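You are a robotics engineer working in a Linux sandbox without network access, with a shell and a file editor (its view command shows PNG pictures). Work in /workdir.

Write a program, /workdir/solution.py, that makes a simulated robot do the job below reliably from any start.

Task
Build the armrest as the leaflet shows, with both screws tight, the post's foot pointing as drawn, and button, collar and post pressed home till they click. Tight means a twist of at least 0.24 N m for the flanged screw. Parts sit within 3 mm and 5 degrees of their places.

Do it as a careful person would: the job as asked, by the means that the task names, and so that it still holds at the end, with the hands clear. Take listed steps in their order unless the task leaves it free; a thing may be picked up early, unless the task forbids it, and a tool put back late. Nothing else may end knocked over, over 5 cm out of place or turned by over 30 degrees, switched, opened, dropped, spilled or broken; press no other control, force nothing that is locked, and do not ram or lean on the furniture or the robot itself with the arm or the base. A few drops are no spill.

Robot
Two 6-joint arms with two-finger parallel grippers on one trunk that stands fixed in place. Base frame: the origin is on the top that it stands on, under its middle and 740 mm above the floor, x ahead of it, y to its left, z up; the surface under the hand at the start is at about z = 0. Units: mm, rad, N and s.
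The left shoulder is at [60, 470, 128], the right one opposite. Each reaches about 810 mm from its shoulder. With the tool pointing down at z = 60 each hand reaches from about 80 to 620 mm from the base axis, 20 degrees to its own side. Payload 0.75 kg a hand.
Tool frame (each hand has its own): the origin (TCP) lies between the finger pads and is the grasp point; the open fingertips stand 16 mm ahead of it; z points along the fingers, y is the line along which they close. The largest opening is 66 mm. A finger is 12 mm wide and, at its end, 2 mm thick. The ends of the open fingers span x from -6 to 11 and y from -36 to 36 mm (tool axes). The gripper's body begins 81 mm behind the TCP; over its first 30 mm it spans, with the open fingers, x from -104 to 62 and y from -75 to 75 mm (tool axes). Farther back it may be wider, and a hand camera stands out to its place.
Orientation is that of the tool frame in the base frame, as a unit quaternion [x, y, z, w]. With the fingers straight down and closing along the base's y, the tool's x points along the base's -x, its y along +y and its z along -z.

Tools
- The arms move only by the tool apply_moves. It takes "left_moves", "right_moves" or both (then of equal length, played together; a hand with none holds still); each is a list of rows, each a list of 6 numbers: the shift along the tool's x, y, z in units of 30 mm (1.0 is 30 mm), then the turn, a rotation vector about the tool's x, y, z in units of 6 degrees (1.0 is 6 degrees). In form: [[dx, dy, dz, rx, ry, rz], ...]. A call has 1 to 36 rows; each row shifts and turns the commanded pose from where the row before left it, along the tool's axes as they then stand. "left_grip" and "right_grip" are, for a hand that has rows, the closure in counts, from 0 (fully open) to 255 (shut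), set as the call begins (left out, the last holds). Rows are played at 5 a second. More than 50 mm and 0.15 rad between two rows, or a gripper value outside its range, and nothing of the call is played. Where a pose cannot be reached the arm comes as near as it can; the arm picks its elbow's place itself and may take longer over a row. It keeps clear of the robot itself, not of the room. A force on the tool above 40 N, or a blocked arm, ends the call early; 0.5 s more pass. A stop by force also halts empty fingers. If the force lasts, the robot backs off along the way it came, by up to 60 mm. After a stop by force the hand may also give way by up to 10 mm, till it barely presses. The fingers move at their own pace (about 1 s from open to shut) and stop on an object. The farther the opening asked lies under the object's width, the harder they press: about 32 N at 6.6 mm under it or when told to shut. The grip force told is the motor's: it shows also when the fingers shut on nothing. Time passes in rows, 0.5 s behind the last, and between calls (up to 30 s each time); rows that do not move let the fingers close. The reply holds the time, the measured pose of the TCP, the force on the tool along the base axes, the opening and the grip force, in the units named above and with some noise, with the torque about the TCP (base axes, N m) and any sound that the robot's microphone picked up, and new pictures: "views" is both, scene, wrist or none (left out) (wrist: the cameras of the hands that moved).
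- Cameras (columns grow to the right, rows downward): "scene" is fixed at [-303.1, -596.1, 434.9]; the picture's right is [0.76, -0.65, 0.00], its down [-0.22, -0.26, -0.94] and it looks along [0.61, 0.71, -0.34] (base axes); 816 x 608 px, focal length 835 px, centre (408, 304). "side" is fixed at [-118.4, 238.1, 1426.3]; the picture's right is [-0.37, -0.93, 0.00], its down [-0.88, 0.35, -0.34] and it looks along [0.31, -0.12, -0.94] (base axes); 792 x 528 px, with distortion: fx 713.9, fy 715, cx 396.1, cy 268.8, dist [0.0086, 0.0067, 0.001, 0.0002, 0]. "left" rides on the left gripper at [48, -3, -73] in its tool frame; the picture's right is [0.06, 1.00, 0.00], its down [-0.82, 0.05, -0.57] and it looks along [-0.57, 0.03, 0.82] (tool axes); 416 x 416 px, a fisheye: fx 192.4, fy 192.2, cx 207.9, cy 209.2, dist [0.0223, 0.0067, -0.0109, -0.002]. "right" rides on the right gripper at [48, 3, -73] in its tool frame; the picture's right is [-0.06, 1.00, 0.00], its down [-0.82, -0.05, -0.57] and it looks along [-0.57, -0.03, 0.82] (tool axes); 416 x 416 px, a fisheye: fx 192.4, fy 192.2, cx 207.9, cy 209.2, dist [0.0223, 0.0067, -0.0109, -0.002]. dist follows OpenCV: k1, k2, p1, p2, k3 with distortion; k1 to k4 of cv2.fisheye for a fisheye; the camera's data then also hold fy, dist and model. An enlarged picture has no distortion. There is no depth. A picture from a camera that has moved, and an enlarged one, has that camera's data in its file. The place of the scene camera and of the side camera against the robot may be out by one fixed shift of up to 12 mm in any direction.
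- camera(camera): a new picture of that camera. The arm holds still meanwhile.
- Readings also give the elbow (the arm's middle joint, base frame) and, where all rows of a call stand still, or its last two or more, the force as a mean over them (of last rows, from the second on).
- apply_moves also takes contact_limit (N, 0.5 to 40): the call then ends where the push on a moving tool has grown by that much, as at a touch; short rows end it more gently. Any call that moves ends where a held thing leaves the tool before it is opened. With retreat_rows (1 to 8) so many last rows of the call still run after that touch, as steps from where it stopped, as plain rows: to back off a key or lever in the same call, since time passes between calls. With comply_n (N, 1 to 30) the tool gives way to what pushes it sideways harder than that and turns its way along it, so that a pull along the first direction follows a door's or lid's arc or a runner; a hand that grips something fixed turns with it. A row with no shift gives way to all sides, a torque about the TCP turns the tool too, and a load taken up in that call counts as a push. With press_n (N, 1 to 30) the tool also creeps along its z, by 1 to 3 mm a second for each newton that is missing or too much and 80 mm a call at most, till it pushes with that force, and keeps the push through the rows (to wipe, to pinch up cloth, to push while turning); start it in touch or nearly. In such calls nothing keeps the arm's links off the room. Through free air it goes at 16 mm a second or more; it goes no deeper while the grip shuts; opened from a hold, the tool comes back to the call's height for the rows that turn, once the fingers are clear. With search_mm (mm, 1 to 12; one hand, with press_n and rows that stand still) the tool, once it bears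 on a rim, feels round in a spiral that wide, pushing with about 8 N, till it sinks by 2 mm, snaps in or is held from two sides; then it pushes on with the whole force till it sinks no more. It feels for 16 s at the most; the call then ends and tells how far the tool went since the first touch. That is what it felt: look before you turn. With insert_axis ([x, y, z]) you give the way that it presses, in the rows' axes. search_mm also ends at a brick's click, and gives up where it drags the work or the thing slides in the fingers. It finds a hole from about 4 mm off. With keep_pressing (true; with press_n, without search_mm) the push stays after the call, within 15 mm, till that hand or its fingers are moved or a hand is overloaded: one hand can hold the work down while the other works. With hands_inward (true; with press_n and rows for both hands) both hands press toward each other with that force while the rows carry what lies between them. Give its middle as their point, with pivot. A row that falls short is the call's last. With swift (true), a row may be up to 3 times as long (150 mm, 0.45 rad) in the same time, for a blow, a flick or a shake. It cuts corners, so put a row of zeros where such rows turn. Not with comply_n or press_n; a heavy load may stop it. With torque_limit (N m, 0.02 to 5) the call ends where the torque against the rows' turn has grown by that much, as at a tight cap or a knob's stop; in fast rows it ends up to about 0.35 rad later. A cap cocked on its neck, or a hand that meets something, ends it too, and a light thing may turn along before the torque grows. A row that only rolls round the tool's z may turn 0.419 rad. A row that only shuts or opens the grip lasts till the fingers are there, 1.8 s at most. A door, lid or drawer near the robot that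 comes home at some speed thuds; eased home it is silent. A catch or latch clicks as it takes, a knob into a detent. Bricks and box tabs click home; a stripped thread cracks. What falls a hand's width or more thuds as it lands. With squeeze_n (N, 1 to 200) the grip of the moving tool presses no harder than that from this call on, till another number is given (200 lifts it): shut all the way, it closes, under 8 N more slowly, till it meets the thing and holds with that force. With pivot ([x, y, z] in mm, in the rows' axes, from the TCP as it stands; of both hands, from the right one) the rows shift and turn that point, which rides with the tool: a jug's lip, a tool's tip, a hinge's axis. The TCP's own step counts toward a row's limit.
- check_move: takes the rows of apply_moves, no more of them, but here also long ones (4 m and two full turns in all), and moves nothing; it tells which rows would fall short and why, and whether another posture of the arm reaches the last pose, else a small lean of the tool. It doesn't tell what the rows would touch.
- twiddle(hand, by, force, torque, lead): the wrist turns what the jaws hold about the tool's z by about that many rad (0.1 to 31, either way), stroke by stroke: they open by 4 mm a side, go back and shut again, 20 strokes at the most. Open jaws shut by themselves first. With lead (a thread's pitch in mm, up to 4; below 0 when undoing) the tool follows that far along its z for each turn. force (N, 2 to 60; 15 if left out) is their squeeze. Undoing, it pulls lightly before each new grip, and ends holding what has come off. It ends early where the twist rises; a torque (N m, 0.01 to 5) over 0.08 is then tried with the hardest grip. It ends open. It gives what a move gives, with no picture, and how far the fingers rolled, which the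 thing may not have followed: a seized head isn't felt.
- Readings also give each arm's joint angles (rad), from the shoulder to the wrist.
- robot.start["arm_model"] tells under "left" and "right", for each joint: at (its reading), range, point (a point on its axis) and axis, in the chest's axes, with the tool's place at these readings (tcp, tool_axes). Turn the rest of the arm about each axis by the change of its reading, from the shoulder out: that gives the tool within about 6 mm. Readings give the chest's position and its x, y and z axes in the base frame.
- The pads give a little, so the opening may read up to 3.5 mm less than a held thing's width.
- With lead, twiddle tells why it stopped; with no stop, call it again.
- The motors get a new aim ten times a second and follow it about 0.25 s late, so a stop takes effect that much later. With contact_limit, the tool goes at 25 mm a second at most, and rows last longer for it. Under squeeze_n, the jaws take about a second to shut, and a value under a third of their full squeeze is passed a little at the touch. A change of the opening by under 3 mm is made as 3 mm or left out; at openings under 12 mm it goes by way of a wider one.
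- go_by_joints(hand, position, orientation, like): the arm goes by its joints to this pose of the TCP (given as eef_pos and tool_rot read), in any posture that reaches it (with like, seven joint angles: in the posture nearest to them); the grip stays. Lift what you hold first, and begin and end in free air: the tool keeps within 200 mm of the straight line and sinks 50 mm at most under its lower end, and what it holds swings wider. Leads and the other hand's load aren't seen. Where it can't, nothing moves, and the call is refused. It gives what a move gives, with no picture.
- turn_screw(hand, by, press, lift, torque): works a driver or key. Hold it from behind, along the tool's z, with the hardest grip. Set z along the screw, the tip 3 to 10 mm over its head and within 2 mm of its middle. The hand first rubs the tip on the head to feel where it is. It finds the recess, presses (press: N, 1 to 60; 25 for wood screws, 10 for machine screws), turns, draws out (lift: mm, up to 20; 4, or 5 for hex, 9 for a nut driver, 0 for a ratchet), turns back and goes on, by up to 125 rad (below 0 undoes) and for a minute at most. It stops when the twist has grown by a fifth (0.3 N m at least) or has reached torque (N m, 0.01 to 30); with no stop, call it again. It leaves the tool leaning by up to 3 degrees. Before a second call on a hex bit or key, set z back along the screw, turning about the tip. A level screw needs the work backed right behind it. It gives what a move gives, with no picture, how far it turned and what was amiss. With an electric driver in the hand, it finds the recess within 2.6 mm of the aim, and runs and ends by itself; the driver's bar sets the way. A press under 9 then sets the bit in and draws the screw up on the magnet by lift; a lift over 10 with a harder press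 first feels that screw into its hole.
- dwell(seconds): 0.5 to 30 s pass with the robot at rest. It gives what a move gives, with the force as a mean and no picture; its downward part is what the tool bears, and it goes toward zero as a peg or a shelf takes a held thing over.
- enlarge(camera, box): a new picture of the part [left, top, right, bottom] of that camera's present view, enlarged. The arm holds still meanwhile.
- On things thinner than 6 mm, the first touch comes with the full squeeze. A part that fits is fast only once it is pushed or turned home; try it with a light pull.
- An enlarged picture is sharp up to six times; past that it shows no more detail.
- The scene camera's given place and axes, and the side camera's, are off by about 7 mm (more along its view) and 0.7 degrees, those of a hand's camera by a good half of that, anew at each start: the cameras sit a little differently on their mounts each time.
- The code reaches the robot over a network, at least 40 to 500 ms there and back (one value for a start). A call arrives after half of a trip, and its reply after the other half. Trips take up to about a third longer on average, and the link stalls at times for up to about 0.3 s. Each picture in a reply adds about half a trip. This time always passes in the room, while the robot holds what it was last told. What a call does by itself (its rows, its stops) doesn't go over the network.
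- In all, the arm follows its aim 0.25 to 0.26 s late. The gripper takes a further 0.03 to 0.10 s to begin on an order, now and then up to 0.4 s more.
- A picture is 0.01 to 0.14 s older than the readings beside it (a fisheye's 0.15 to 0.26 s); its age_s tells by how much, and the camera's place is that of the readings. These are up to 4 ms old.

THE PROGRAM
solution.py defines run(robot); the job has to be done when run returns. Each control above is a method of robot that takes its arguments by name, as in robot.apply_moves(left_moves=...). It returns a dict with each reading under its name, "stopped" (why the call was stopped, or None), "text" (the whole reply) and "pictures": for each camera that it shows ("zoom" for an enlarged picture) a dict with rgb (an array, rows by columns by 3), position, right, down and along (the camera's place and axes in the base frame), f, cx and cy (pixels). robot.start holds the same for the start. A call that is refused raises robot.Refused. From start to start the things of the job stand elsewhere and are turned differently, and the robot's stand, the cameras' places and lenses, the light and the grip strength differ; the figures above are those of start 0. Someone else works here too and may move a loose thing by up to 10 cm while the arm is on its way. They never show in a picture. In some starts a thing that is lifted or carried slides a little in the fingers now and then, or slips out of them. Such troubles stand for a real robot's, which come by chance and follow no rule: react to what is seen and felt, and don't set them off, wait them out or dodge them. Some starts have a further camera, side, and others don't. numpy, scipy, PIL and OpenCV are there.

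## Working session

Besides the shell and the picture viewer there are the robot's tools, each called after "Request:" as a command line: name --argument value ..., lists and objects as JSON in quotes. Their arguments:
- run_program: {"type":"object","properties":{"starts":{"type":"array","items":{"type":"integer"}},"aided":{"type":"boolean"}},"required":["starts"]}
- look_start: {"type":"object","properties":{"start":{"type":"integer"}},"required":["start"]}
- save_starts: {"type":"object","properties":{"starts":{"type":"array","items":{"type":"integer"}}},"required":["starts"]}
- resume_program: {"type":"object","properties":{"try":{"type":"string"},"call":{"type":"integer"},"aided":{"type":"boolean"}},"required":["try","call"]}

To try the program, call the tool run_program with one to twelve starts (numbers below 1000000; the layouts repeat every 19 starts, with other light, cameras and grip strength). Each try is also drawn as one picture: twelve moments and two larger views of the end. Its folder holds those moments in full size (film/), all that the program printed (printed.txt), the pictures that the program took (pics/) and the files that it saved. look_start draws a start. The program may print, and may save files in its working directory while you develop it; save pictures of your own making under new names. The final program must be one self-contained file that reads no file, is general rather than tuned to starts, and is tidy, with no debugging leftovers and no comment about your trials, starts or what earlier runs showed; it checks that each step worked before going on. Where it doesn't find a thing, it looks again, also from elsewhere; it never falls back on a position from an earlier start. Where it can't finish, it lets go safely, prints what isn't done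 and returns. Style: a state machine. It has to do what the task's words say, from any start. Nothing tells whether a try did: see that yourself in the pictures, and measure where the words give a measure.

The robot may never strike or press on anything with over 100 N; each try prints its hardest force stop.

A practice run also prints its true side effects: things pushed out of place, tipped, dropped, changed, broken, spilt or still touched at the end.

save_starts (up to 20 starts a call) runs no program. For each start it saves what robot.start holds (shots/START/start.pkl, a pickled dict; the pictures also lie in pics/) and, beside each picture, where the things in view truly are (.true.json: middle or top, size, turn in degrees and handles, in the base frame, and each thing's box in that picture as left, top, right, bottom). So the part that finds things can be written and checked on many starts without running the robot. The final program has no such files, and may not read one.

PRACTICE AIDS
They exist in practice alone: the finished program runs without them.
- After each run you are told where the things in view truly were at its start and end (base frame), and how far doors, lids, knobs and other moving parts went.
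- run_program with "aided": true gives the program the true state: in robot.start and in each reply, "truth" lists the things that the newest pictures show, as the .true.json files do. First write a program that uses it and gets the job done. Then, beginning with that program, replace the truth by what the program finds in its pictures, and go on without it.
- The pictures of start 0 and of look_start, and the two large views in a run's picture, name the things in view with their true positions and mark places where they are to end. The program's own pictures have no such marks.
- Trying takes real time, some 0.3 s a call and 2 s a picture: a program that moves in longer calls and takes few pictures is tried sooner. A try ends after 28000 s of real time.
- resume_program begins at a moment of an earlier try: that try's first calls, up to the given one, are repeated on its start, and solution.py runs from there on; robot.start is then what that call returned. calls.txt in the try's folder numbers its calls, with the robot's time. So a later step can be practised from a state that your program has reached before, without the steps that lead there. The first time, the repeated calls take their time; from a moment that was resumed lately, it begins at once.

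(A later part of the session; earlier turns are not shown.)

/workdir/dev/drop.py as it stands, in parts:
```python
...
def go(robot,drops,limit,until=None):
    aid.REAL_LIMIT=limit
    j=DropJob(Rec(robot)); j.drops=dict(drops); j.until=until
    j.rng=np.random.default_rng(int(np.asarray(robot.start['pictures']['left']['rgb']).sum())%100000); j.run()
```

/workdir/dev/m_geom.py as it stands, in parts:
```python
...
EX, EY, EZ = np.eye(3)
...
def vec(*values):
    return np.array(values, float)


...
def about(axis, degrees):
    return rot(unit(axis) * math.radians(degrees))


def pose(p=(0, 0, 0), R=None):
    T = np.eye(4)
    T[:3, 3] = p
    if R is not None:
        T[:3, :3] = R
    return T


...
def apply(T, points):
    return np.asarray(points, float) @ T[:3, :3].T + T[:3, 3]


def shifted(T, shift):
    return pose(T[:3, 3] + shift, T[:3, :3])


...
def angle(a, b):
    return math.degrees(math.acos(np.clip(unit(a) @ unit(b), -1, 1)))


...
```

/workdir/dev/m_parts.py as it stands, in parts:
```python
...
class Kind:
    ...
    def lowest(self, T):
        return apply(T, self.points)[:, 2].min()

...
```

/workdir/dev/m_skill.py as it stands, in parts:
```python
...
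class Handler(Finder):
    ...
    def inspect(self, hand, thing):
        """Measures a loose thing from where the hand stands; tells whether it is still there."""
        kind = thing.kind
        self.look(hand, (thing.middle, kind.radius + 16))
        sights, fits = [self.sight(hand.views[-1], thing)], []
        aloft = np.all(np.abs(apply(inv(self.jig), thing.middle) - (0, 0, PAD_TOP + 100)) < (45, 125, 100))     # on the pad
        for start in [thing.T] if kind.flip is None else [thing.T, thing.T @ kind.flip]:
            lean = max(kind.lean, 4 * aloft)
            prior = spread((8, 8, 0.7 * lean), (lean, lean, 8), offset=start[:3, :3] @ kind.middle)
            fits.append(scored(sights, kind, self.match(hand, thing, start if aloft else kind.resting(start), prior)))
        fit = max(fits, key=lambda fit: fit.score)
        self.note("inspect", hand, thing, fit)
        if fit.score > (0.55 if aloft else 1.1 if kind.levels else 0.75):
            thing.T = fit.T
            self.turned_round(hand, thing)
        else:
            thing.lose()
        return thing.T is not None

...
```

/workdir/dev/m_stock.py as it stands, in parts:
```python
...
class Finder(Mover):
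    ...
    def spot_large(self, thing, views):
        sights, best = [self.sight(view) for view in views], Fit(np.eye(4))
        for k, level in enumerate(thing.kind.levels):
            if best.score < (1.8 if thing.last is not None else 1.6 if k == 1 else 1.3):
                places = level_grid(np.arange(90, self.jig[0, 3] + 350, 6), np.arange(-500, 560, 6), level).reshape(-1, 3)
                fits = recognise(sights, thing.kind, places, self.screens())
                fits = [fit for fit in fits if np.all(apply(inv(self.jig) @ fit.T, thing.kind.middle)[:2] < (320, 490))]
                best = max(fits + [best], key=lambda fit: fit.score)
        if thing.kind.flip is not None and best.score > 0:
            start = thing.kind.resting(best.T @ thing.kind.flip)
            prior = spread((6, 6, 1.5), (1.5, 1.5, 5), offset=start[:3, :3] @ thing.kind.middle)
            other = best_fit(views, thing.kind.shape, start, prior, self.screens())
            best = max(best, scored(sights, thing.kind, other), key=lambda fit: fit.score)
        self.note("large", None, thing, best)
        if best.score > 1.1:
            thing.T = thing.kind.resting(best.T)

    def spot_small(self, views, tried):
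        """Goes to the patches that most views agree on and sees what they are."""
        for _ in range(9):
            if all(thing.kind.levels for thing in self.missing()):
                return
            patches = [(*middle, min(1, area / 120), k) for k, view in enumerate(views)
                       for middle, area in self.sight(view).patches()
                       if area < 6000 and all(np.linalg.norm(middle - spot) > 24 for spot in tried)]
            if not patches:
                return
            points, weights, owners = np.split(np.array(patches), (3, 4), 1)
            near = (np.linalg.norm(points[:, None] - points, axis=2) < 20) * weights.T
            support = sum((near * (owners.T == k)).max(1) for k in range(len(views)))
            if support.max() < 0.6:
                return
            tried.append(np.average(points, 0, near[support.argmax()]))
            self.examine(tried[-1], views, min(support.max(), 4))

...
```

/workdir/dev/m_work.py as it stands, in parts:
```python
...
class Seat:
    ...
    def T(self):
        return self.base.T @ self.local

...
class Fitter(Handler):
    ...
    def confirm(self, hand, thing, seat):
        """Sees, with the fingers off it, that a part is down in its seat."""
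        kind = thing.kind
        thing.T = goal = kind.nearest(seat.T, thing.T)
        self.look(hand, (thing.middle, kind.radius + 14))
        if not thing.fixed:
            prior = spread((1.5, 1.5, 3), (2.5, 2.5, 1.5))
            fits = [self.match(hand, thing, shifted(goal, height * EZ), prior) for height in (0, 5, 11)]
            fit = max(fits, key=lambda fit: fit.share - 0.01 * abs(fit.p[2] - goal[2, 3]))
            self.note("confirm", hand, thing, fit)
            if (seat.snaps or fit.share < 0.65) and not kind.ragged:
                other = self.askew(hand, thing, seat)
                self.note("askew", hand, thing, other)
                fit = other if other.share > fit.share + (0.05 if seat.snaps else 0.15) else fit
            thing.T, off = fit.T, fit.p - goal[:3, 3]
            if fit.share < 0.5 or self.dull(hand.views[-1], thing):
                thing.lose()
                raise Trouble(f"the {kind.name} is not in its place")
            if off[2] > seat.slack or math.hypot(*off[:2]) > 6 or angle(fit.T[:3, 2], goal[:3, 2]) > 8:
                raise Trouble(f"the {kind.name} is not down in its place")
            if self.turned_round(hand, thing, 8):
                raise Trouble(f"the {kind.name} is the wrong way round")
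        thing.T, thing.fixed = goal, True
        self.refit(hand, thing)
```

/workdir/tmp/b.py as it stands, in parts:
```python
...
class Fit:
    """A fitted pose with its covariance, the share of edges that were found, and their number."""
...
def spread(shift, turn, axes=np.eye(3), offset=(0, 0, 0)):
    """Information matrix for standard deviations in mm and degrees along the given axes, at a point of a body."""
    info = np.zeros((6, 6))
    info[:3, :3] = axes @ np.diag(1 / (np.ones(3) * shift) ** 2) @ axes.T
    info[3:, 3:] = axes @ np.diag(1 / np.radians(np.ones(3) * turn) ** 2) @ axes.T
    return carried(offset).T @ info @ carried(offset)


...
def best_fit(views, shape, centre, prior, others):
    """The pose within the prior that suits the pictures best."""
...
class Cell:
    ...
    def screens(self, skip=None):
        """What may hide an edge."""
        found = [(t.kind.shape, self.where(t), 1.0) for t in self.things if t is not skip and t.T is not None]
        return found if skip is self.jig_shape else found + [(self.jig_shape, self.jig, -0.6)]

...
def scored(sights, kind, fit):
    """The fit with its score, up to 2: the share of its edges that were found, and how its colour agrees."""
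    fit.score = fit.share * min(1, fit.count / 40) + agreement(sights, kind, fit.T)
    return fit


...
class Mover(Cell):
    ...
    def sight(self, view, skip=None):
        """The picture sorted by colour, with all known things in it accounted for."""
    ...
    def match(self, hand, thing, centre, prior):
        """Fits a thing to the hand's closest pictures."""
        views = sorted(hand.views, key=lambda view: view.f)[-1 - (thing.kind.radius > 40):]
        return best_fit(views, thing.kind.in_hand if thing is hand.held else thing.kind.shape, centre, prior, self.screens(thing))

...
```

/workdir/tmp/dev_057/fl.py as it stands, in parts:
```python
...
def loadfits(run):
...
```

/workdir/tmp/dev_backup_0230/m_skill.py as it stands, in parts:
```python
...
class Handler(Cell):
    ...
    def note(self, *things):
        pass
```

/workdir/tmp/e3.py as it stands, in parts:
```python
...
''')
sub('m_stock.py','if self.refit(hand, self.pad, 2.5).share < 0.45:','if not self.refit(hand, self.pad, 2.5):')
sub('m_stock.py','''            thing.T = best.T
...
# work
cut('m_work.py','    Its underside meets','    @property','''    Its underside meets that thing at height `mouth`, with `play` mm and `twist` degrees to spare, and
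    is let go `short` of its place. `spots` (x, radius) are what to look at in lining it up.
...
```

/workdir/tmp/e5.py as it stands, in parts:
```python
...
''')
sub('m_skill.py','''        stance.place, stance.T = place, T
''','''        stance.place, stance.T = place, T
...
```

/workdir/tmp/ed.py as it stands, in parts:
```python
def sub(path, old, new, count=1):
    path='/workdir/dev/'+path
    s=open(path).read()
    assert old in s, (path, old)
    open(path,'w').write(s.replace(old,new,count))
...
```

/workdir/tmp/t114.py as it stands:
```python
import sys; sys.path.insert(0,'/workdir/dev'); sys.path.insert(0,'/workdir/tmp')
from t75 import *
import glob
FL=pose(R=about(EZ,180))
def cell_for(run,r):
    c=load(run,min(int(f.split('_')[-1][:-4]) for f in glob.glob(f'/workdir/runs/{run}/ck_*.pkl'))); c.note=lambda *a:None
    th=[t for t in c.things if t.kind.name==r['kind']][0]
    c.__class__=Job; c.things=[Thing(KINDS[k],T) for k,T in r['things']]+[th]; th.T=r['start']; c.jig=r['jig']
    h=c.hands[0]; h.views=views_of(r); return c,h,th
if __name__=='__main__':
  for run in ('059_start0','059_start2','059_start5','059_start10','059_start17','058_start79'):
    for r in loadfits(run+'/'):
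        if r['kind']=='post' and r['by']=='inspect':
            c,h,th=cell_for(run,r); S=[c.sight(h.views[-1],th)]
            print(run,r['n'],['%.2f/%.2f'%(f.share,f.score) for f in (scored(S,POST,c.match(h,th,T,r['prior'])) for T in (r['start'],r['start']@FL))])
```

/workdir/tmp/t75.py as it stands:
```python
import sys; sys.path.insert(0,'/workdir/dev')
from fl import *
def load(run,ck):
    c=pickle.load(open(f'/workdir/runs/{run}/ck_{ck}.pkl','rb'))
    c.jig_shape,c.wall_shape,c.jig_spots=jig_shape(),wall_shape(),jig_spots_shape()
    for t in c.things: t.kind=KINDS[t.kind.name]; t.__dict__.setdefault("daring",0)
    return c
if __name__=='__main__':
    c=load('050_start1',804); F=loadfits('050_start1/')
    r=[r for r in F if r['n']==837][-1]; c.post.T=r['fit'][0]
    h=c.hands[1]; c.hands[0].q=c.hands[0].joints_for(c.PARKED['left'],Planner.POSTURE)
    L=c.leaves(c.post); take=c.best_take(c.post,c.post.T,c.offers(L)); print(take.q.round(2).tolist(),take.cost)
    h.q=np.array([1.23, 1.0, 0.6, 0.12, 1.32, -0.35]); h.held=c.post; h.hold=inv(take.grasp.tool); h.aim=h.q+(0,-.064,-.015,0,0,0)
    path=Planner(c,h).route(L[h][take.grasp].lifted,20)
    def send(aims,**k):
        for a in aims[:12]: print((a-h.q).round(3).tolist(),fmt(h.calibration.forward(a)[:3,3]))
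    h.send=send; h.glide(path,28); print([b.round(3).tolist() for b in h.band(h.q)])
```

```bash
cd /workdir && sed -n '/^def fit_shape/,/^def search_shape/p' dev/m_vision.py; sed -n '/^def search_shape/,$p' dev/m_vision.py; grep -v "jig\|checkpoint" runs/059_start11/log.txt | cut -c1-190 | tail -10
```

```text
def fit_shape(views, shape, start, prior, others=(), reach=(8, 4, 2.5), centre=None):
    """Moves a shape from its start pose till its edges lie on the pictures' edges.

    `prior` is the information matrix of the pose about `centre` (by default the start)."""
    centre = start if centre is None else centre
    T, result, grown, swell = start.copy(), Fit(start), 0.0, shape.swell
    for radius in reach:
        data = []
        for view in views:
            P, tangent, outward, weight = seen_edges(view, shape, T, others)
            if len(P):
                u, n = edge_normals(view, apply(T, P), tangent @ T[:3, :3].T, outward @ T[:3, :3].T)
                data.append((view, P, u, n, weight) + edge_steps(view, u, n, radius))
        if not data:
            return Fit(start)
        for scale in np.geomspace(radius, max(0.35 * radius, 1.1), 4):
            H, g = np.pad(prior, (0, 1)), np.r_[prior @ gap(centre, T), -grown / swell ** 2]
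            H[6, 6] = swell ** -2
            residuals, weights = [], []
            for view, P, u, n, weight, offset, strength in data:
                W = apply(T, P)
                J = np.einsum("ni,nij->nj", n, pixel_jacobian(view, W, T[:3, 3]))
                J = np.c_[J, np.linalg.norm(J[:, :3], axis=1)]
                r = offset - (((view.project(W) - u) * n).sum(1) + grown * J[:, 6])[:, None]
                trust = strength / (strength + 8)
                best = np.argmax(trust * np.exp(-0.5 * (r / scale) ** 2) - 1e-9 * np.abs(r), 1)[:, None]
                r, trust = np.take_along_axis(r, best, 1)[:, 0], np.take_along_axis(trust, best, 1)[:, 0]
                w = weight * trust * np.clip(1 - (r / (1.5 * scale)) ** 2, 0, 1) ** 2
                w = w * min(1.0, 120 / len(P)) / (0.45 * scale) ** 2
                H += (J.T * w) @ J
                g += (J.T * w) @ np.where(w > 0, r, 0)
                residuals.append(r)
                weights.append(weight)
            step = np.linalg.solve(H, g)
            T, grown = nudged(T, step[:6]), np.clip(grown + step[6], -2 * swell, 2 * swell)
        r, w = np.concatenate(residuals), np.concatenate(weights)
        good = np.abs(r) < 1.2
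        result = Fit(T, np.linalg.inv(H)[:6, :6], (w * good).sum() / w.sum(), int(good.sum()),
                     float(np.sqrt(np.mean(r[good] ** 2))) if good.any() else 9.0)
    return result


def scatter(views, shape, centre, prior, others, count=3):
    """Coarse search: draws poses from the prior and breeds those whose edges lie best on the pictures' edges."""
    random, sets = np.random.default_rng(0), []
    for view in views:
        P, tangent, outward, weight = seen_edges(view, shape, centre, others)
        if len(P) > 5:
            some = random.permutation(len(P))[:140]
            P, tangent, outward = apply(centre, P[some]), tangent[some] @ centre[:3, :3].T, outward[some] @ centre[:3, :3].T
            n = edge_normals(view, P, tangent, outward)[1]
            J = np.einsum("ni,nij->nj", n, pixel_jacobian(view, P, centre[:3, 3]))
            sets.append((view, P - centre[:3, 3], direction_bins(n), weight[some], J))
    if not sets:
        return []
    metric = sum(J.T @ J for *_, J in sets) / sum(len(J) for *_, J in sets)
    twists, cov = np.zeros((1, 6)), 1.3 * np.linalg.inv(prior)
    for blur, draws, kept in ((5, 3000, 150), (5, 1200, 80), (2.5, 1000, 60), (2.5, 600, 40), (1.5, 600, 60)):
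        noise = random.multivariate_normal(np.zeros(6), cov, draws, check_valid="ignore")
        twists = np.r_[twists, twists[np.arange(draws) % len(twists)] + noise]
        turns, scores = Rotation.from_rotvec(twists[:, 3:]).as_matrix().transpose(0, 2, 1), 0.0
        for view, P, bins, weight, _ in sets:
            col, row = np.rint(view.project(P @ turns + centre[:3, 3] + twists[:, None, :3])).astype(int).transpose(2, 0, 1)
            scores += view.edge_maps(blur)[bins, row.clip(0, view.height - 1), col.clip(0, view.width - 1)] @ weight
        scores = scores * (1 + blur) / sum(weight.sum() for *_, weight, _ in sets) - 0.008 * ((twists @ prior) * twists).sum(1)
        twists, cov = twists[np.argsort(-scores)[:kept]], np.linalg.inv(6 * prior + 5 * metric / blur ** 2)
    found = []
    for twist in twists:
        if all((twist - other) @ metric @ (twist - other) > 9 for other in found):
            found.append(twist)
    return [nudged(centre, twist) for twist in found[:count]]


def best_fit(views, shape, centre, prior, others):
    """The pose within the prior that suits the pictures best."""
    def merit(fit):
        error = gap(fit.T, centre)
        return fit.share - 0.2 * fit.rms - 0.004 * error @ prior @ error

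    fits = [fit_shape(views, shape, T, prior, others, (5, 3, 2), centre) for T in scatter(views, shape, centre, prior, others)]
    return max(fits + [fit_shape(views, shape, centre, prior, others, (10, 6, 3, 2))], key=merit)


def direction_bins(normals):
    return np.round(np.arctan2(normals[:, 1], normals[:, 0]) / (math.pi / 8)).astype(int) % 8


def shift_scores(view, u, n, weight, reach, blur=1.5):
    """Mean edge likeness of edge points for every shift of the picture within the reach."""
    maps = np.pad(view.edge_maps(blur), ((0, 0), (reach, reach + 1), (reach, reach + 1)))
    size = 2 * reach + 1
    score = np.zeros((size, size), np.float32)
    for (col, row), k, w in zip(np.round(u).astype(int), direction_bins(n), weight):
        score += w * maps[k, row:row + size, col:col + size]
    return score / max(weight.sum(), 1e-9)


def search_shape(view, shape, T, reach, others=(), turns=(0,), blur=1.5):
def search_shape(view, shape, T, reach, others=(), turns=(0,), blur=1.5):
    """Coarse search: swings the shape round the camera and turns it about the line of sight."""
    eye, best = view.T[:3, 3], (-1.0, T)
    P, tangent, outward, weight = seen_edges(view, shape, T, others)
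    if len(P) < 8:
        return best
    every = len(P) // 500 + 1
    P, tangent, outward, weight = P[::every], tangent[::every], outward[::every], weight[::every]
    middle = apply(T, P).mean(0)
    for degrees in turns:
        turned = pose(middle, about(middle - eye, degrees)) @ pose(-middle) @ T
        u, n = edge_normals(view, apply(turned, P), tangent @ turned[:3, :3].T, outward @ turned[:3, :3].T)
        keep = view.shows(u, 0)
        score = shift_scores(view, u[keep], n[keep], weight[keep], reach, blur) * keep.mean()
        row, col = np.unravel_index(np.argmax(score), score.shape)
        if score[row, col] > best[0]:
            moved = view.rays(view.project(middle) + (col - reach, row - reach))
            best = (float(score[row, col]), pose(eye, turn_onto(middle - eye, moved)) @ pose(-eye) @ turned)
    return best
404 555s askew r sleeve sh 0.44 n 624 sc 0.00 moved [0.3 -0.9 13.7 -1.7 -1.6 0.5] p [400.4 -15.4 105.8] tilt 2 ERR [-27.5 -24.0 10.8] yaw -95 tilt 21 z 38.0 #64
412 564s large  sleeve sh 0.45 n 359 sc 1.17 moved  p [438.1 20.4 62.2] tilt 132 ERR [10.3 11.9 -32.8] yaw -95 tilt 21 z 38.0 #65
412 TROUBLE SLEEVE m_hand.Trouble: no hand can take the sleeve as it lies ['step', 'do_sleeve', 'do_sleeve', 'mount', 'set_in', 'fetch', 'rearrange']
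420 582s refit r pad sh 0.17 n 22 sc 0.00 moved [-0.56 -0.11 -0.00 0.00 -0.00 0.09] p [399.5 -14.6 44.1] tilt 0 ERR [-0.3 -0.1 13.1] yaw -90 tilt 0 z 12.0 #66
426 586s refit r pad sh 0.20 n 25 sc 0.00 moved [-0.24 -0.33 -0.00 0.00 0.00 0.04] p [399.9 -14.8 44.1] tilt 0 ERR [0.0 -0.3 13.1] yaw -90 tilt 0 z 12.0 #67
433 592s confirm r sleeve sh 0.42 n 763 sc 0.00 moved [-5.5 -1.5 4.6 1.3 -0.9 0.4] p [394.6 -15.9 96.7] tilt 2 ERR [-33.2 -24.5 1.7] yaw -95 tilt 21 z 38.0 #68
433 592s askew r sleeve sh 0.48 n 841 sc 0.00 moved [16.7 18.9 8.9 5.8 5.1 -1.4] p [416.8 4.4 101.0] tilt 8 ERR [-11.1 -4.1 6.0] yaw -95 tilt 21 z 38.0 #69
441 601s large  sleeve sh 0.48 n 387 sc 1.17 moved  p [441.8 30.2 50.7] tilt 133 ERR [14.0 21.7 -44.3] yaw -95 tilt 21 z 38.0 #70
441 TROUBLE SLEEVE m_hand.Trouble: no hand can take the sleeve as it lies ['step', 'do_sleeve', 'do_sleeve', 'mount', 'set_in', 'fetch', 'rearrange']
443 TROUBLE SLEEVE NoneType: None []
```

```bash
cd /workdir && cat > tmp/t117.py <<'E'
from t114 import *
import time
def wide(c,h,th,T0,tilt=20,sp=((14,14,5),(9,9,8))):
    mid=T0[:3,3]; out=[]
    for way in [None]+list(range(0,360,60)):
        start=shifted(T0,8*EZ) if way is None else shifted(pose(mid,about(about(EZ,way)@EX,tilt))@pose(-mid)@T0,12*EZ)
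        out.append(c.match(h,th,start,spread(*sp)))
    return out
for run in ('059_start11','059_start7'):
    for r in loadfits(run+'/'):
        if r['kind'] in('sleeve','plate') and r['by'] in('confirm','inspect') and r['fit'][1]<0.7 and r['n']!=globals().get('ln'):
            ln=r['n']; c,h,th=cell_for(run,r); t0=time.time()
            fs=wide(c,h,th,r['start']); f=max(fs,key=lambda f:f.share); t=r['truth'][0]
            S=[c.sight(h.views[-1],th)]
            print(run,r['n'],r['kind'],r['by'],'was %.2f'%r['fit'][1],['%.2f'%f.share for f in fs],'sc %.2f'%scored(S,th.kind,f).score,'tilt %.0f'%angle(f.T[:3,2],EZ),'true',t['tilt'],'err',fmt(apply(f.T,th.kind.middle)-apply(r['shift0'],t['centre'])),'%.1fs'%(time.time()-t0),flush=True)
E
cd tmp && python t117.py;  grep -v "jig\|checkpoint" ../runs/059_start7/log.txt | cut -c1-190 | tail -32
```

```text
059_start11 363 sleeve confirm was 0.45 ['0.52', '0.49', '0.67', '0.67', '0.50', '0.45', '0.43'] sc 1.60 tilt 22 true 22 err [-0.20 0.75 0.30] 2.5s
059_start11 367 sleeve inspect was 0.49 ['0.49', '0.51', '0.45', '0.59', '0.34', '0.43', '0.51'] sc 1.03 tilt 11 true 22 err [-22.5 -18.4 -0.0] 2.6s
059_start11 374 sleeve inspect was 0.45 ['0.46', '0.49', '0.53', '0.65', '0.48', '0.64', '0.53'] sc 1.39 tilt 20 true 21 err [1.0 3.5 16.3] 2.6s
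059_start11 404 sleeve confirm was 0.36 ['0.49', '0.47', '0.86', '0.86', '0.41', '0.42', '0.42'] sc 1.79 tilt 21 true 21 err [-0.62 0.51 -0.07] 2.8s
059_start11 433 sleeve confirm was 0.39 ['0.78', '0.48', '0.77', '0.77', '0.41', '0.43', '0.45'] sc 1.72 tilt 24 true 21 err [1.44 0.79 -1.37] 2.7s
059_start7 140 plate inspect was 0.55 ['0.87', '0.78', '0.61', '0.58', '0.61', '0.58', '0.85'] sc 1.82 tilt 30 true 29 err [-0.79 0.36 0.35] 2.0s
30 29s large  screwdriver sh 0.78 n 1650 sc 1.49 moved  p [389.8 -357.2 11.2] tilt 88 ERR [-1.7 -0.8 -3.8] yaw 17 tilt 0 z 0.0 #2
30 29s large  sleeve sh 0.80 n 2791 sc 1.65 moved  p [467.6 362.5 50.1] tilt 1 ERR [0.04 0.40 0.11] yaw -100 tilt 0 z 0.0 #3
30 29s large  post sh 0.92 n 1600 sc 1.77 moved  p [515.6 -185.9 21.2] tilt 88 ERR [1.01 -0.17 -0.80] yaw 125 tilt 88 z -4.0 #4
35 50s examine r [275.3 -146.0 10.0] 4 spr0:2.03 scr1:1.43 spr1:1.20 scr0:1.13 ERR [-0.62 0.99 -1.92] yaw 66 tilt 0 z 0.0 #5
39 54s examine r [340.3 -209.9 10.0] 4 col0:1.82 spr1:1.09 col2:0.94 scr0:0.79 ERR [0.15 0.54 -1.04] yaw -95 tilt 0 z 0.0 #6
43 60s examine r [239.8 -52.5 10.0] 4 but0:1.50 but2:1.23 but1:1.16 ERR [5.0 -4.2 11.5] yaw -90 tilt 0 z 0.0 #7
47 65s examine r [239.8 -52.5 10.0] 4 but0:2.06 but1:1.65 but2:1.10 but0:1.09 ERR [0.51 0.12 -0.36] yaw -90 tilt 0 z 0.0 #8
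52 75s examine l [304.5 108.3 10.0] 4 scr0:1.69 scr2:1.31 scr1:1.07 spr0:0.99 ERR [-0.49 -0.31 -1.06] yaw 53 tilt 0 z 0.0 #9
57 86s examine r [443.2 -169.8 10.0] 4 scr0:2.07 scr1:1.83 scr2:1.77 spr0:1.17 ERR [-0.18 0.50 -1.62] yaw -127 tilt 0 z 0.0 #10
61 91s examine r [443.2 -169.8 10.0] 4 scr0:2.08 scr0:2.08 scr2:1.75 scr2:1.75 ERR [-0.18 0.50 -1.62] yaw -127 tilt 0 z 0.0 #11
61 91s state  ARRANGE
61 91s state  PLATE
67 106s refit r pad sh 0.90 n 105 sc 0.00 moved [0.03 -0.33 0.04 0.03 0.00 -0.00] p [405.7 -16.6 44.0] tilt 0 ERR [0.0 -0.3 13.0] yaw -90 tilt 0 z 12.0 #12
67 106s pick l plate 48 20.00 3.82 62
72 114s inspect l plate sh 0.97 n 579 sc 1.91 moved [-0.08 0.15 0.30 0.51 0.04 -0.05] p [394.5 188.8 24.3] tilt 1 ERR [-0.03 0.18 0.30] yaw 0 tilt 0 z 22.0 #13
76 119s at grasp l [-0.01 0.08 -0.72] [-1.2 2.5 0.0]
78 122s closed l 47.20 31.80 48
79 123s leave l 19.97 2.12 56
80 125s DROP l plate 7 29 [399.9 166.8 93.9]
82 TROUBLE PLATE m_hand.Stopped: test drop ['step', 'do_plate', 'mount', 'set_in', 'travel', 'drive']
91 136s refit r pad sh 0.88 n 104 sc 0.00 moved [0.01 0.05 0.04 0.02 -0.00 -0.00] p [405.7 -16.6 44.1] tilt 0 ERR [0.0 -0.3 13.1] yaw -90 tilt 0 z 12.0 #14
100 148s large  plate sh 0.74 n 531 sc 1.54 moved  p [396.2 147.4 9.1] tilt 1 ERR [-0.5 -3.3 -3.9] yaw 0 tilt 29 z 0.0 #15
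100 TROUBLE PLATE m_hand.Trouble: no hand can take the plate as it lies ['step', 'do_plate', 'mount', 'set_in', 'fetch', 'rearrange']
109 163s refit r pad sh 0.89 n 104 sc 0.00 moved [-0.06 -0.03 0.03 0.02 -0.00 0.01] p [405.6 -16.6 44.1] tilt 0 ERR [-0.0 -0.3 13.1] yaw -90 tilt 0 z 12.0 #16
118 174s large  plate sh 0.69 n 569 sc 1.44 moved  p [396.6 147.6 22.0] tilt 4 ERR [-0.1 -3.1 9.0] yaw 0 tilt 29 z 0.0 #17
118 TROUBLE PLATE m_hand.Trouble: no hand can take the plate as it lies ['step', 'do_plate', 'mount', 'set_in', 'fetch', 'rearrange']
127 187s refit r pad sh 0.87 n 102 sc 0.00 moved [-0.05 -0.27 0.03 0.02 -0.00 0.01] p [405.6 -16.9 44.1] tilt 0 ERR [-0.1 -0.6 13.1] yaw -90 tilt 0 z 12.0 #18
136 198s large  plate sh 0.70 n 580 sc 1.45 moved  p [396.7 147.7 22.3] tilt 5 ERR [-0.1 -3.0 9.3] yaw 0 tilt 29 z 0.0 #19
136 198s pick l plate 48 0.00 48.79 62
140 203s inspect l plate sh 0.55 n 334 sc 1.31 moved [-2.0 0.5 -2.9 -1.2 1.4 0.4] p [394.7 148.1 21.1] tilt 2 ERR [-2.1 -2.5 8.1] yaw 0 tilt 29 z 0.0 #20
140 TROUBLE PLATE m_hand.Trouble: no hand can take the plate as it lies ['step', 'do_plate', 'mount', 'set_in', 'fetch', 'rearrange']
142 TROUBLE PLATE NoneType: None []
```

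```bash
cd /workdir && cat > tmp/e1.py <<'E'
from ed import *
sub('m_stock.py','''        self.note("large", None, thing, best)
''','''        best = self.propped(sights, thing, best)
        self.note("large", None, thing, best)
''')
sub('m_stock.py','''    def spot_small(self, views, tried):''','''    def propped(self, sights, thing, fit):
        """The fit itself, or a clearly better one of a large part that was lost and may have come to lean on something."""
        kind, views = thing.kind, [sight.view for sight in sights]
        if not kind.levels or kind.round or thing.last is None or not 0 < fit.share < 0.78:
            return fit
        foot = vec(*apply(fit.T, kind.middle)[:2], kind.lowest(fit.T))
        leans = [np.eye(3)] + [about(about(EZ, way) @ EX, 20) for way in range(0, 360, 60)]
        fits = [best_fit(views, kind.shape, start, spread((14, 14, 5), (9, 9, 8), offset=foot - start[:3, 3]), self.screens(thing))
                for start in (pose(foot + 10 * EZ, lean) @ pose(-foot) @ fit.T for lean in leans)]
        other = max((scored(sights, kind, other) for other in fits), key=lambda other: other.score)
        self.note("propped", None, thing, other)
        return other if other.score > scored(sights, kind, fit).score + 0.15 and other.share > fit.share else fit

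    def spot_small(self, views, tried):''')
sub('m_skill.py','''        fit = max(fits, key=lambda fit: fit.score)
        self.note("inspect"''','''        fit = self.propped(sights, thing, max(fits, key=lambda fit: fit.score))
        self.note("inspect"''')
sub('m_work.py','''            thing.T, off = fit.T, fit.p - goal[:3, 3]
''','''            if fit.share < 0.65 and not seat.snaps:
                fit = self.propped([self.sight(view, thing) for view in hand.views], thing, fit)
            thing.T, off = fit.T, fit.p - goal[:3, 3]
''')
E
cd tmp && python e1.py; grep -n "def spread" -A12 ../dev/m_*.py; cat > t118.py <<'E'
from t114 import *
import time
ln=None
for run in sys.argv[1:]:
    for r in loadfits(run+'/'):
        if r['kind'] in('sleeve','plate','post') and r['by'] in('confirm','inspect') and r['fit'][1]<0.78 and r['n']!=ln and r['truth']:
            ln=r['n']; c,h,th=cell_for(run,r); t0=time.time(); th.last=np.zeros(3)
            S=[c.sight(v,th) for v in (h.views[-1:] if r['by']=='inspect' else h.views)]
            f0=Fit(r['fit'][0],None,r['fit'][1],r['fit'][2]); f=c.propped(S,th,f0); t=r['truth'][0]
            print(run,r['n'],r['kind'],r['by'],'was %.2f/%.2f'%(f0.share,f0.score),'kept' if f is f0 else 'NEW %.2f/%.2f'%(f.share,f.score),'tilt %.0f'%angle(f.T[:3,2],EZ),'true',t['tilt'],'err',fmt(apply(f.T,th.kind.middle)-apply(r['shift0'],t['centre'])),'%.1fs'%(time.time()-t0),flush=True)
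E
python t118.py $(ls ../runs | grep "^05[689]_")
```

```text
../dev/m_vision.py:272:def spread(shift, turn, axes=np.eye(3), offset=(0, 0, 0)):
../dev/m_vision.py-273-    """Information matrix for standard deviations in mm and degrees along the given axes, at a point of a body."""
../dev/m_vision.py-274-    info = np.zeros((6, 6))
../dev/m_vision.py-275-    info[:3, :3] = axes @ np.diag(1 / (np.ones(3) * shift) ** 2) @ axes.T
../dev/m_vision.py-276-    info[3:, 3:] = axes @ np.diag(1 / np.radians(np.ones(3) * turn) ** 2) @ axes.T
../dev/m_vision.py-277-    return carried(offset).T @ info @ carried(offset)
../dev/m_vision.py-278-
../dev/m_vision.py-279-
../dev/m_vision.py-280-def pixel_jacobian(view, P, origin):
../dev/m_vision.py-281-    """Change of the pixels of points per twist about the origin: N x 2 x 6."""
../dev/m_vision.py-282-    u = view.project(P)
../dev/m_vision.py-283-    J = np.stack([(view.project(P + 0.01 * e) - u) / 0.01 for e in np.eye(3)], -1)
../dev/m_vision.py-284-    return np.concatenate([J, cross((P - origin)[:, None], J)], -1)
058_start68 334 sleeve inspect was 0.30/0.62 kept tilt 1 true 129 err [-1.6 21.4 20.6] 1.6s
058_start68 364 sleeve inspect was 0.27/0.95 NEW 0.38/1.16 tilt 13 true 129 err [4.3 15.2 27.1] 1.5s
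058_start68 394 sleeve inspect was 0.33/0.59 kept tilt 2 true 129 err [3.9 -6.3 48.1] 1.5s
058_start68 482 sleeve inspect was 0.33/1.12 kept tilt 3 true 129 err [-5.3 -2.9 46.0] 1.5s
058_start68 560 sleeve inspect was 0.18/0.72 NEW 0.33/1.07 tilt 16 true 129 err [4.4 21.8 25.3] 1.6s
058_start68 638 sleeve inspect was 0.30/1.08 NEW 0.40/1.23 tilt 14 true 129 err [0.6 17.2 52.9] 1.5s
058_start68 668 sleeve inspect was 0.19/0.72 NEW 0.31/0.94 tilt 22 true 129 err [4.2 7.6 50.0] 1.6s
058_start68 698 sleeve inspect was 0.21/0.75 NEW 0.31/0.93 tilt 11 true 129 err [-5.1 -6.0 58.6] 1.6s
058_start68 728 sleeve inspect was 0.17/0.79 NEW 0.35/0.96 tilt 15 true 129 err [-5.9 1.1 53.6] 1.6s
058_start68 816 sleeve inspect was 0.38/1.15 kept tilt 2 true 129 err [-4.4 0.8 48.5] 1.6s
058_start71 133 sleeve confirm was 0.76/0.81 NEW 0.78/0.98 tilt 1 true 0 err [1.11 -0.05 -0.84] 2.8s
058_start72 130 sleeve confirm was 0.76/0.76 kept tilt 1 true 0 err [0.13 -0.20 0.46] 3.1s
058_start76 152 sleeve confirm was 0.66/0.66 kept tilt 1 true 0 err [1.3 0.4 6.2] 3.2s
058_start82 134 sleeve confirm was 0.77/0.77 kept tilt 0 true 0 err [0.59 0.46 -0.42] 3.4s
059_start0 100 plate confirm was 0.14/0.14 NEW 0.53/0.53 tilt 23 true 18 err [-29.9 -111.7 5.3] 2.2s
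059_start0 209 sleeve confirm was 0.75/0.75 kept tilt 1 true 0 err [0.66 -0.48 -0.32] 3.0s
059_start0 278 post inspect was 0.53/1.13 kept tilt 76 true 76 err [-50.7 -39.8 21.2] 1.1s
059_start1 176 sleeve confirm was 0.44/0.91 kept tilt 4 true 86 err [-88.1 -63.1 28.0] 3.2s
059_start1 181 sleeve inspect was 0.53/0.53 kept tilt 5 true 86 err [-87.4 -63.6 36.9] 1.7s
059_start10 172 sleeve confirm was 0.43/0.43 NEW 0.55/0.84 tilt 23 true 106 err [68.4 9.2 54.4] 3.0s
059_start10 185 sleeve inspect was 0.67/1.14 NEW 0.93/1.40 tilt 107 true 106 err [0.77 0.50 -1.36] 1.4s
059_start11 363 sleeve confirm was 0.45/0.69 NEW 0.68/1.61 tilt 22 true 22 err [-0.19 0.77 0.21] 2.9s
059_start11 367 sleeve inspect was 0.49/0.88 NEW 0.68/1.56 tilt 21 true 22 err [-0.22 0.72 0.29] 1.6s
059_start11 374 sleeve inspect was 0.45/0.46 NEW 0.70/1.65 tilt 22 true 21 err [0.14 -1.27 -0.88] 1.5s
059_start11 404 sleeve confirm was 0.36/0.36 NEW 0.86/1.79 tilt 21 true 21 err [-0.62 0.52 -0.10] 3.0s
059_start11 433 sleeve confirm was 0.39/0.96 NEW 0.78/1.72 tilt 24 true 21 err [1.46 0.80 -1.40] 3.1s
059_start13 102 plate confirm was 0.10/0.10 NEW 0.50/0.83 tilt 28 true 5 err [-21.8 -46.5 4.5] 2.2s
059_start14 175 sleeve inspect was 0.41/1.14 NEW 0.80/1.70 tilt 14 true 14 err [-0.44 0.43 0.32] 1.7s
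059_start14 181 sleeve inspect was 0.48/1.21 NEW 0.84/1.74 tilt 14 true 14 err [-0.54 0.41 0.15] 1.7s
059_start17 102 plate confirm was 0.66/0.66 NEW 0.97/1.70 tilt 0 true 0 err [-0.24 -0.21 -0.21] 2.3s
059_start17 154 plate confirm was 0.65/0.65 NEW 0.98/1.75 tilt 0 true 0 err [-0.30 0.20 -0.02] 2.1s
059_start17 224 sleeve confirm was 0.45/0.67 NEW 0.87/1.82 tilt 18 true 18 err [0.65 0.28 -0.00] 3.1s
059_start17 229 sleeve inspect was 0.49/0.49 kept tilt 7 true 18 err [-51.3 -17.0 2.3] 1.7s
059_start17 241 sleeve inspect was 0.66/1.09 NEW 0.79/1.71 tilt 18 true 18 err [0.13 -0.06 0.10] 1.6s
059_start5 102 plate confirm was 0.63/0.63 NEW 0.98/1.77 tilt 0 true 0 err [-0.10 0.38 -0.42] 2.2s
059_start5 173 sleeve confirm was 0.34/0.76 kept tilt 3 true 96 err [-118.2 -90.0 64.3] 3.2s
059_start5 363 post inspect was 0.70/1.33 kept tilt 89 true 88 err [3.2 6.5 -28.7] 1.3s
059_start6 103 plate confirm was 0.70/0.70 NEW 0.97/1.70 tilt 0 true 0 err [-0.44 0.37 -0.52] 2.1s
059_start7 140 plate inspect was 0.55/1.35 NEW 0.78/1.73 tilt 30 true 29 err [-0.88 0.51 0.16] 1.2s
```

```bash
cd /workdir && cat > tmp/e1.py <<'E'
from ed import *
sub('m_stock.py','''other.score > scored(sights, kind, fit).score + 0.15 and''','''other.score > max(scored(sights, kind, fit).score + 0.15, 1.35) and''')
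E
cd tmp && python e1.py && (python t50.py 0 0 2 12 > o1.txt 2>&1 & python t50.py 0 17 18 5 > o2.txt 2>&1; wait); cut -c1-420 o1.txt o2.txt; cat ../dev/drop.py; cd ..; python build.py tmp/b.py && python tmp/lint.py tmp/b.py
```

```text
 0 A[7s] pla:l0/0(2,w76) sle:l0/0(1,w74) scr:r0/0(2,w73) scr:l10/10(2,w81) drv:1 spr:r20/20(5,w85) but:r10/10(1,w74) col:r20/20(3,w78) pos:r16/73(16,w78)
 2 A[8s] pla:l10/10(4,w83) sle:l20/20(2,w79) scr:r0/0(12,w72) scr:l10/10(2,w82) drv:1 spr:r10/10(2,w72) but:r10/10(1,w72) col:r20/20(2,w76) <pos r15/19 z95 to [500.0 -420.0] tilt 88> pos:r16/73(13,w65)
12 <scr r20/20 z13 to [365.0 -225.0] tilt 0> A[17s] pla:l10/10(4,w83) sle:l30/30(11,w79) scr:r0/0(1,w72) scr:l0/0(1,w75) drv:1 <spr l15/0 z18 to [230.0 90.0] tilt 90> spr:r42/48(13,w76)[6s] but:r10/10(1,w76) col:r20/20(2,w76) pos:r16/73(16,w74)
17 A[7s] pla:l0/0(2,w76) sle:l0/0(1,w74) scr:l10/10(4,w83) scr:l0/0(2,w63) drv:1 spr:r10/10(2,w74) but:r10/10(1,w74) col:r20/20(3,w78) pos:r16/73(16,w72)
18 A[6s] pla:l10/10(4,w83) sle:l20/20(2,w79) scr:r0/0(1,w72) scr:l0/0(1,w82) drv:1 spr:r10/10(3,w72) but:r10/10(1,w72) col:r40/40(7,w69) pos:r16/73(14,w74)
 5 A[7s] pla:l10/10(5,w83) sle:l20/20(2,w79) scr:r0/0(1,w72) scr:l30/30(6,w85) drv:1 spr:r10/10(2,w84) but:r10/10(1,w79) col:r20/20(8,w81) pos:r15/73(14,w77)
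"""practice only: lets go of large parts in mid carry, to exercise the recovery"""
import aid
from aid import *
class DropJob(DevJob):
    TRIES=4
    drops=None; skip=True
    def drive(s,hand,goal,opening=None):
        name=hand.held.kind.name if hand.held else None
        if not s.drops.get(name): return super().drive(hand,goal,opening)
        s.drops[name]-=1
        path=Planner(s,hand).route(goal,hand.opening); k=int(np.clip(s.rng.uniform(0.05,1.0)*len(path),1,len(path)-1))
        hand.take_aim(); hand.glide(path[:k],28)
        s.note('DROP',hand,name,k,len(path),apply(s.where(hand.held),hand.held.kind.middle))
        hand.glide(path[k:k+5],28,opening=min(66,hand.opening+9),free=False)
        hand.pause(); hand.held.T=s.where(hand.held); hand.held.lose(); hand.held=None
        raise Stopped('test drop')
    def do_sleeve(s):
        super().do_sleeve()
        return State.COLLAR if s.skip else State.INSERT
def go(robot,drops,limit,until=None):
    aid.REAL_LIMIT=limit
    j=DropJob(Rec(robot)); j.drops=dict(drops); j.until=until
    j.rng=np.random.default_rng(int(np.asarray(robot.start['pictures']['left']['rgb']).sum())%100000); j.run()
3099 lines; longest 135
default never overridden edge_steps count 345
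default never overridden scatter count 438
over 140: 0 over 120: 69
```

```bash
cd /workdir && cat > solution.py <<'E'
import sys; sys.path.insert(0,'/workdir/dev')
from drop import *
def run(robot): go(robot,dict(plate=1,sleeve=1,post=1),1600)
E
cp -r dev tmp/dev_060
```

```text
(no output)
```

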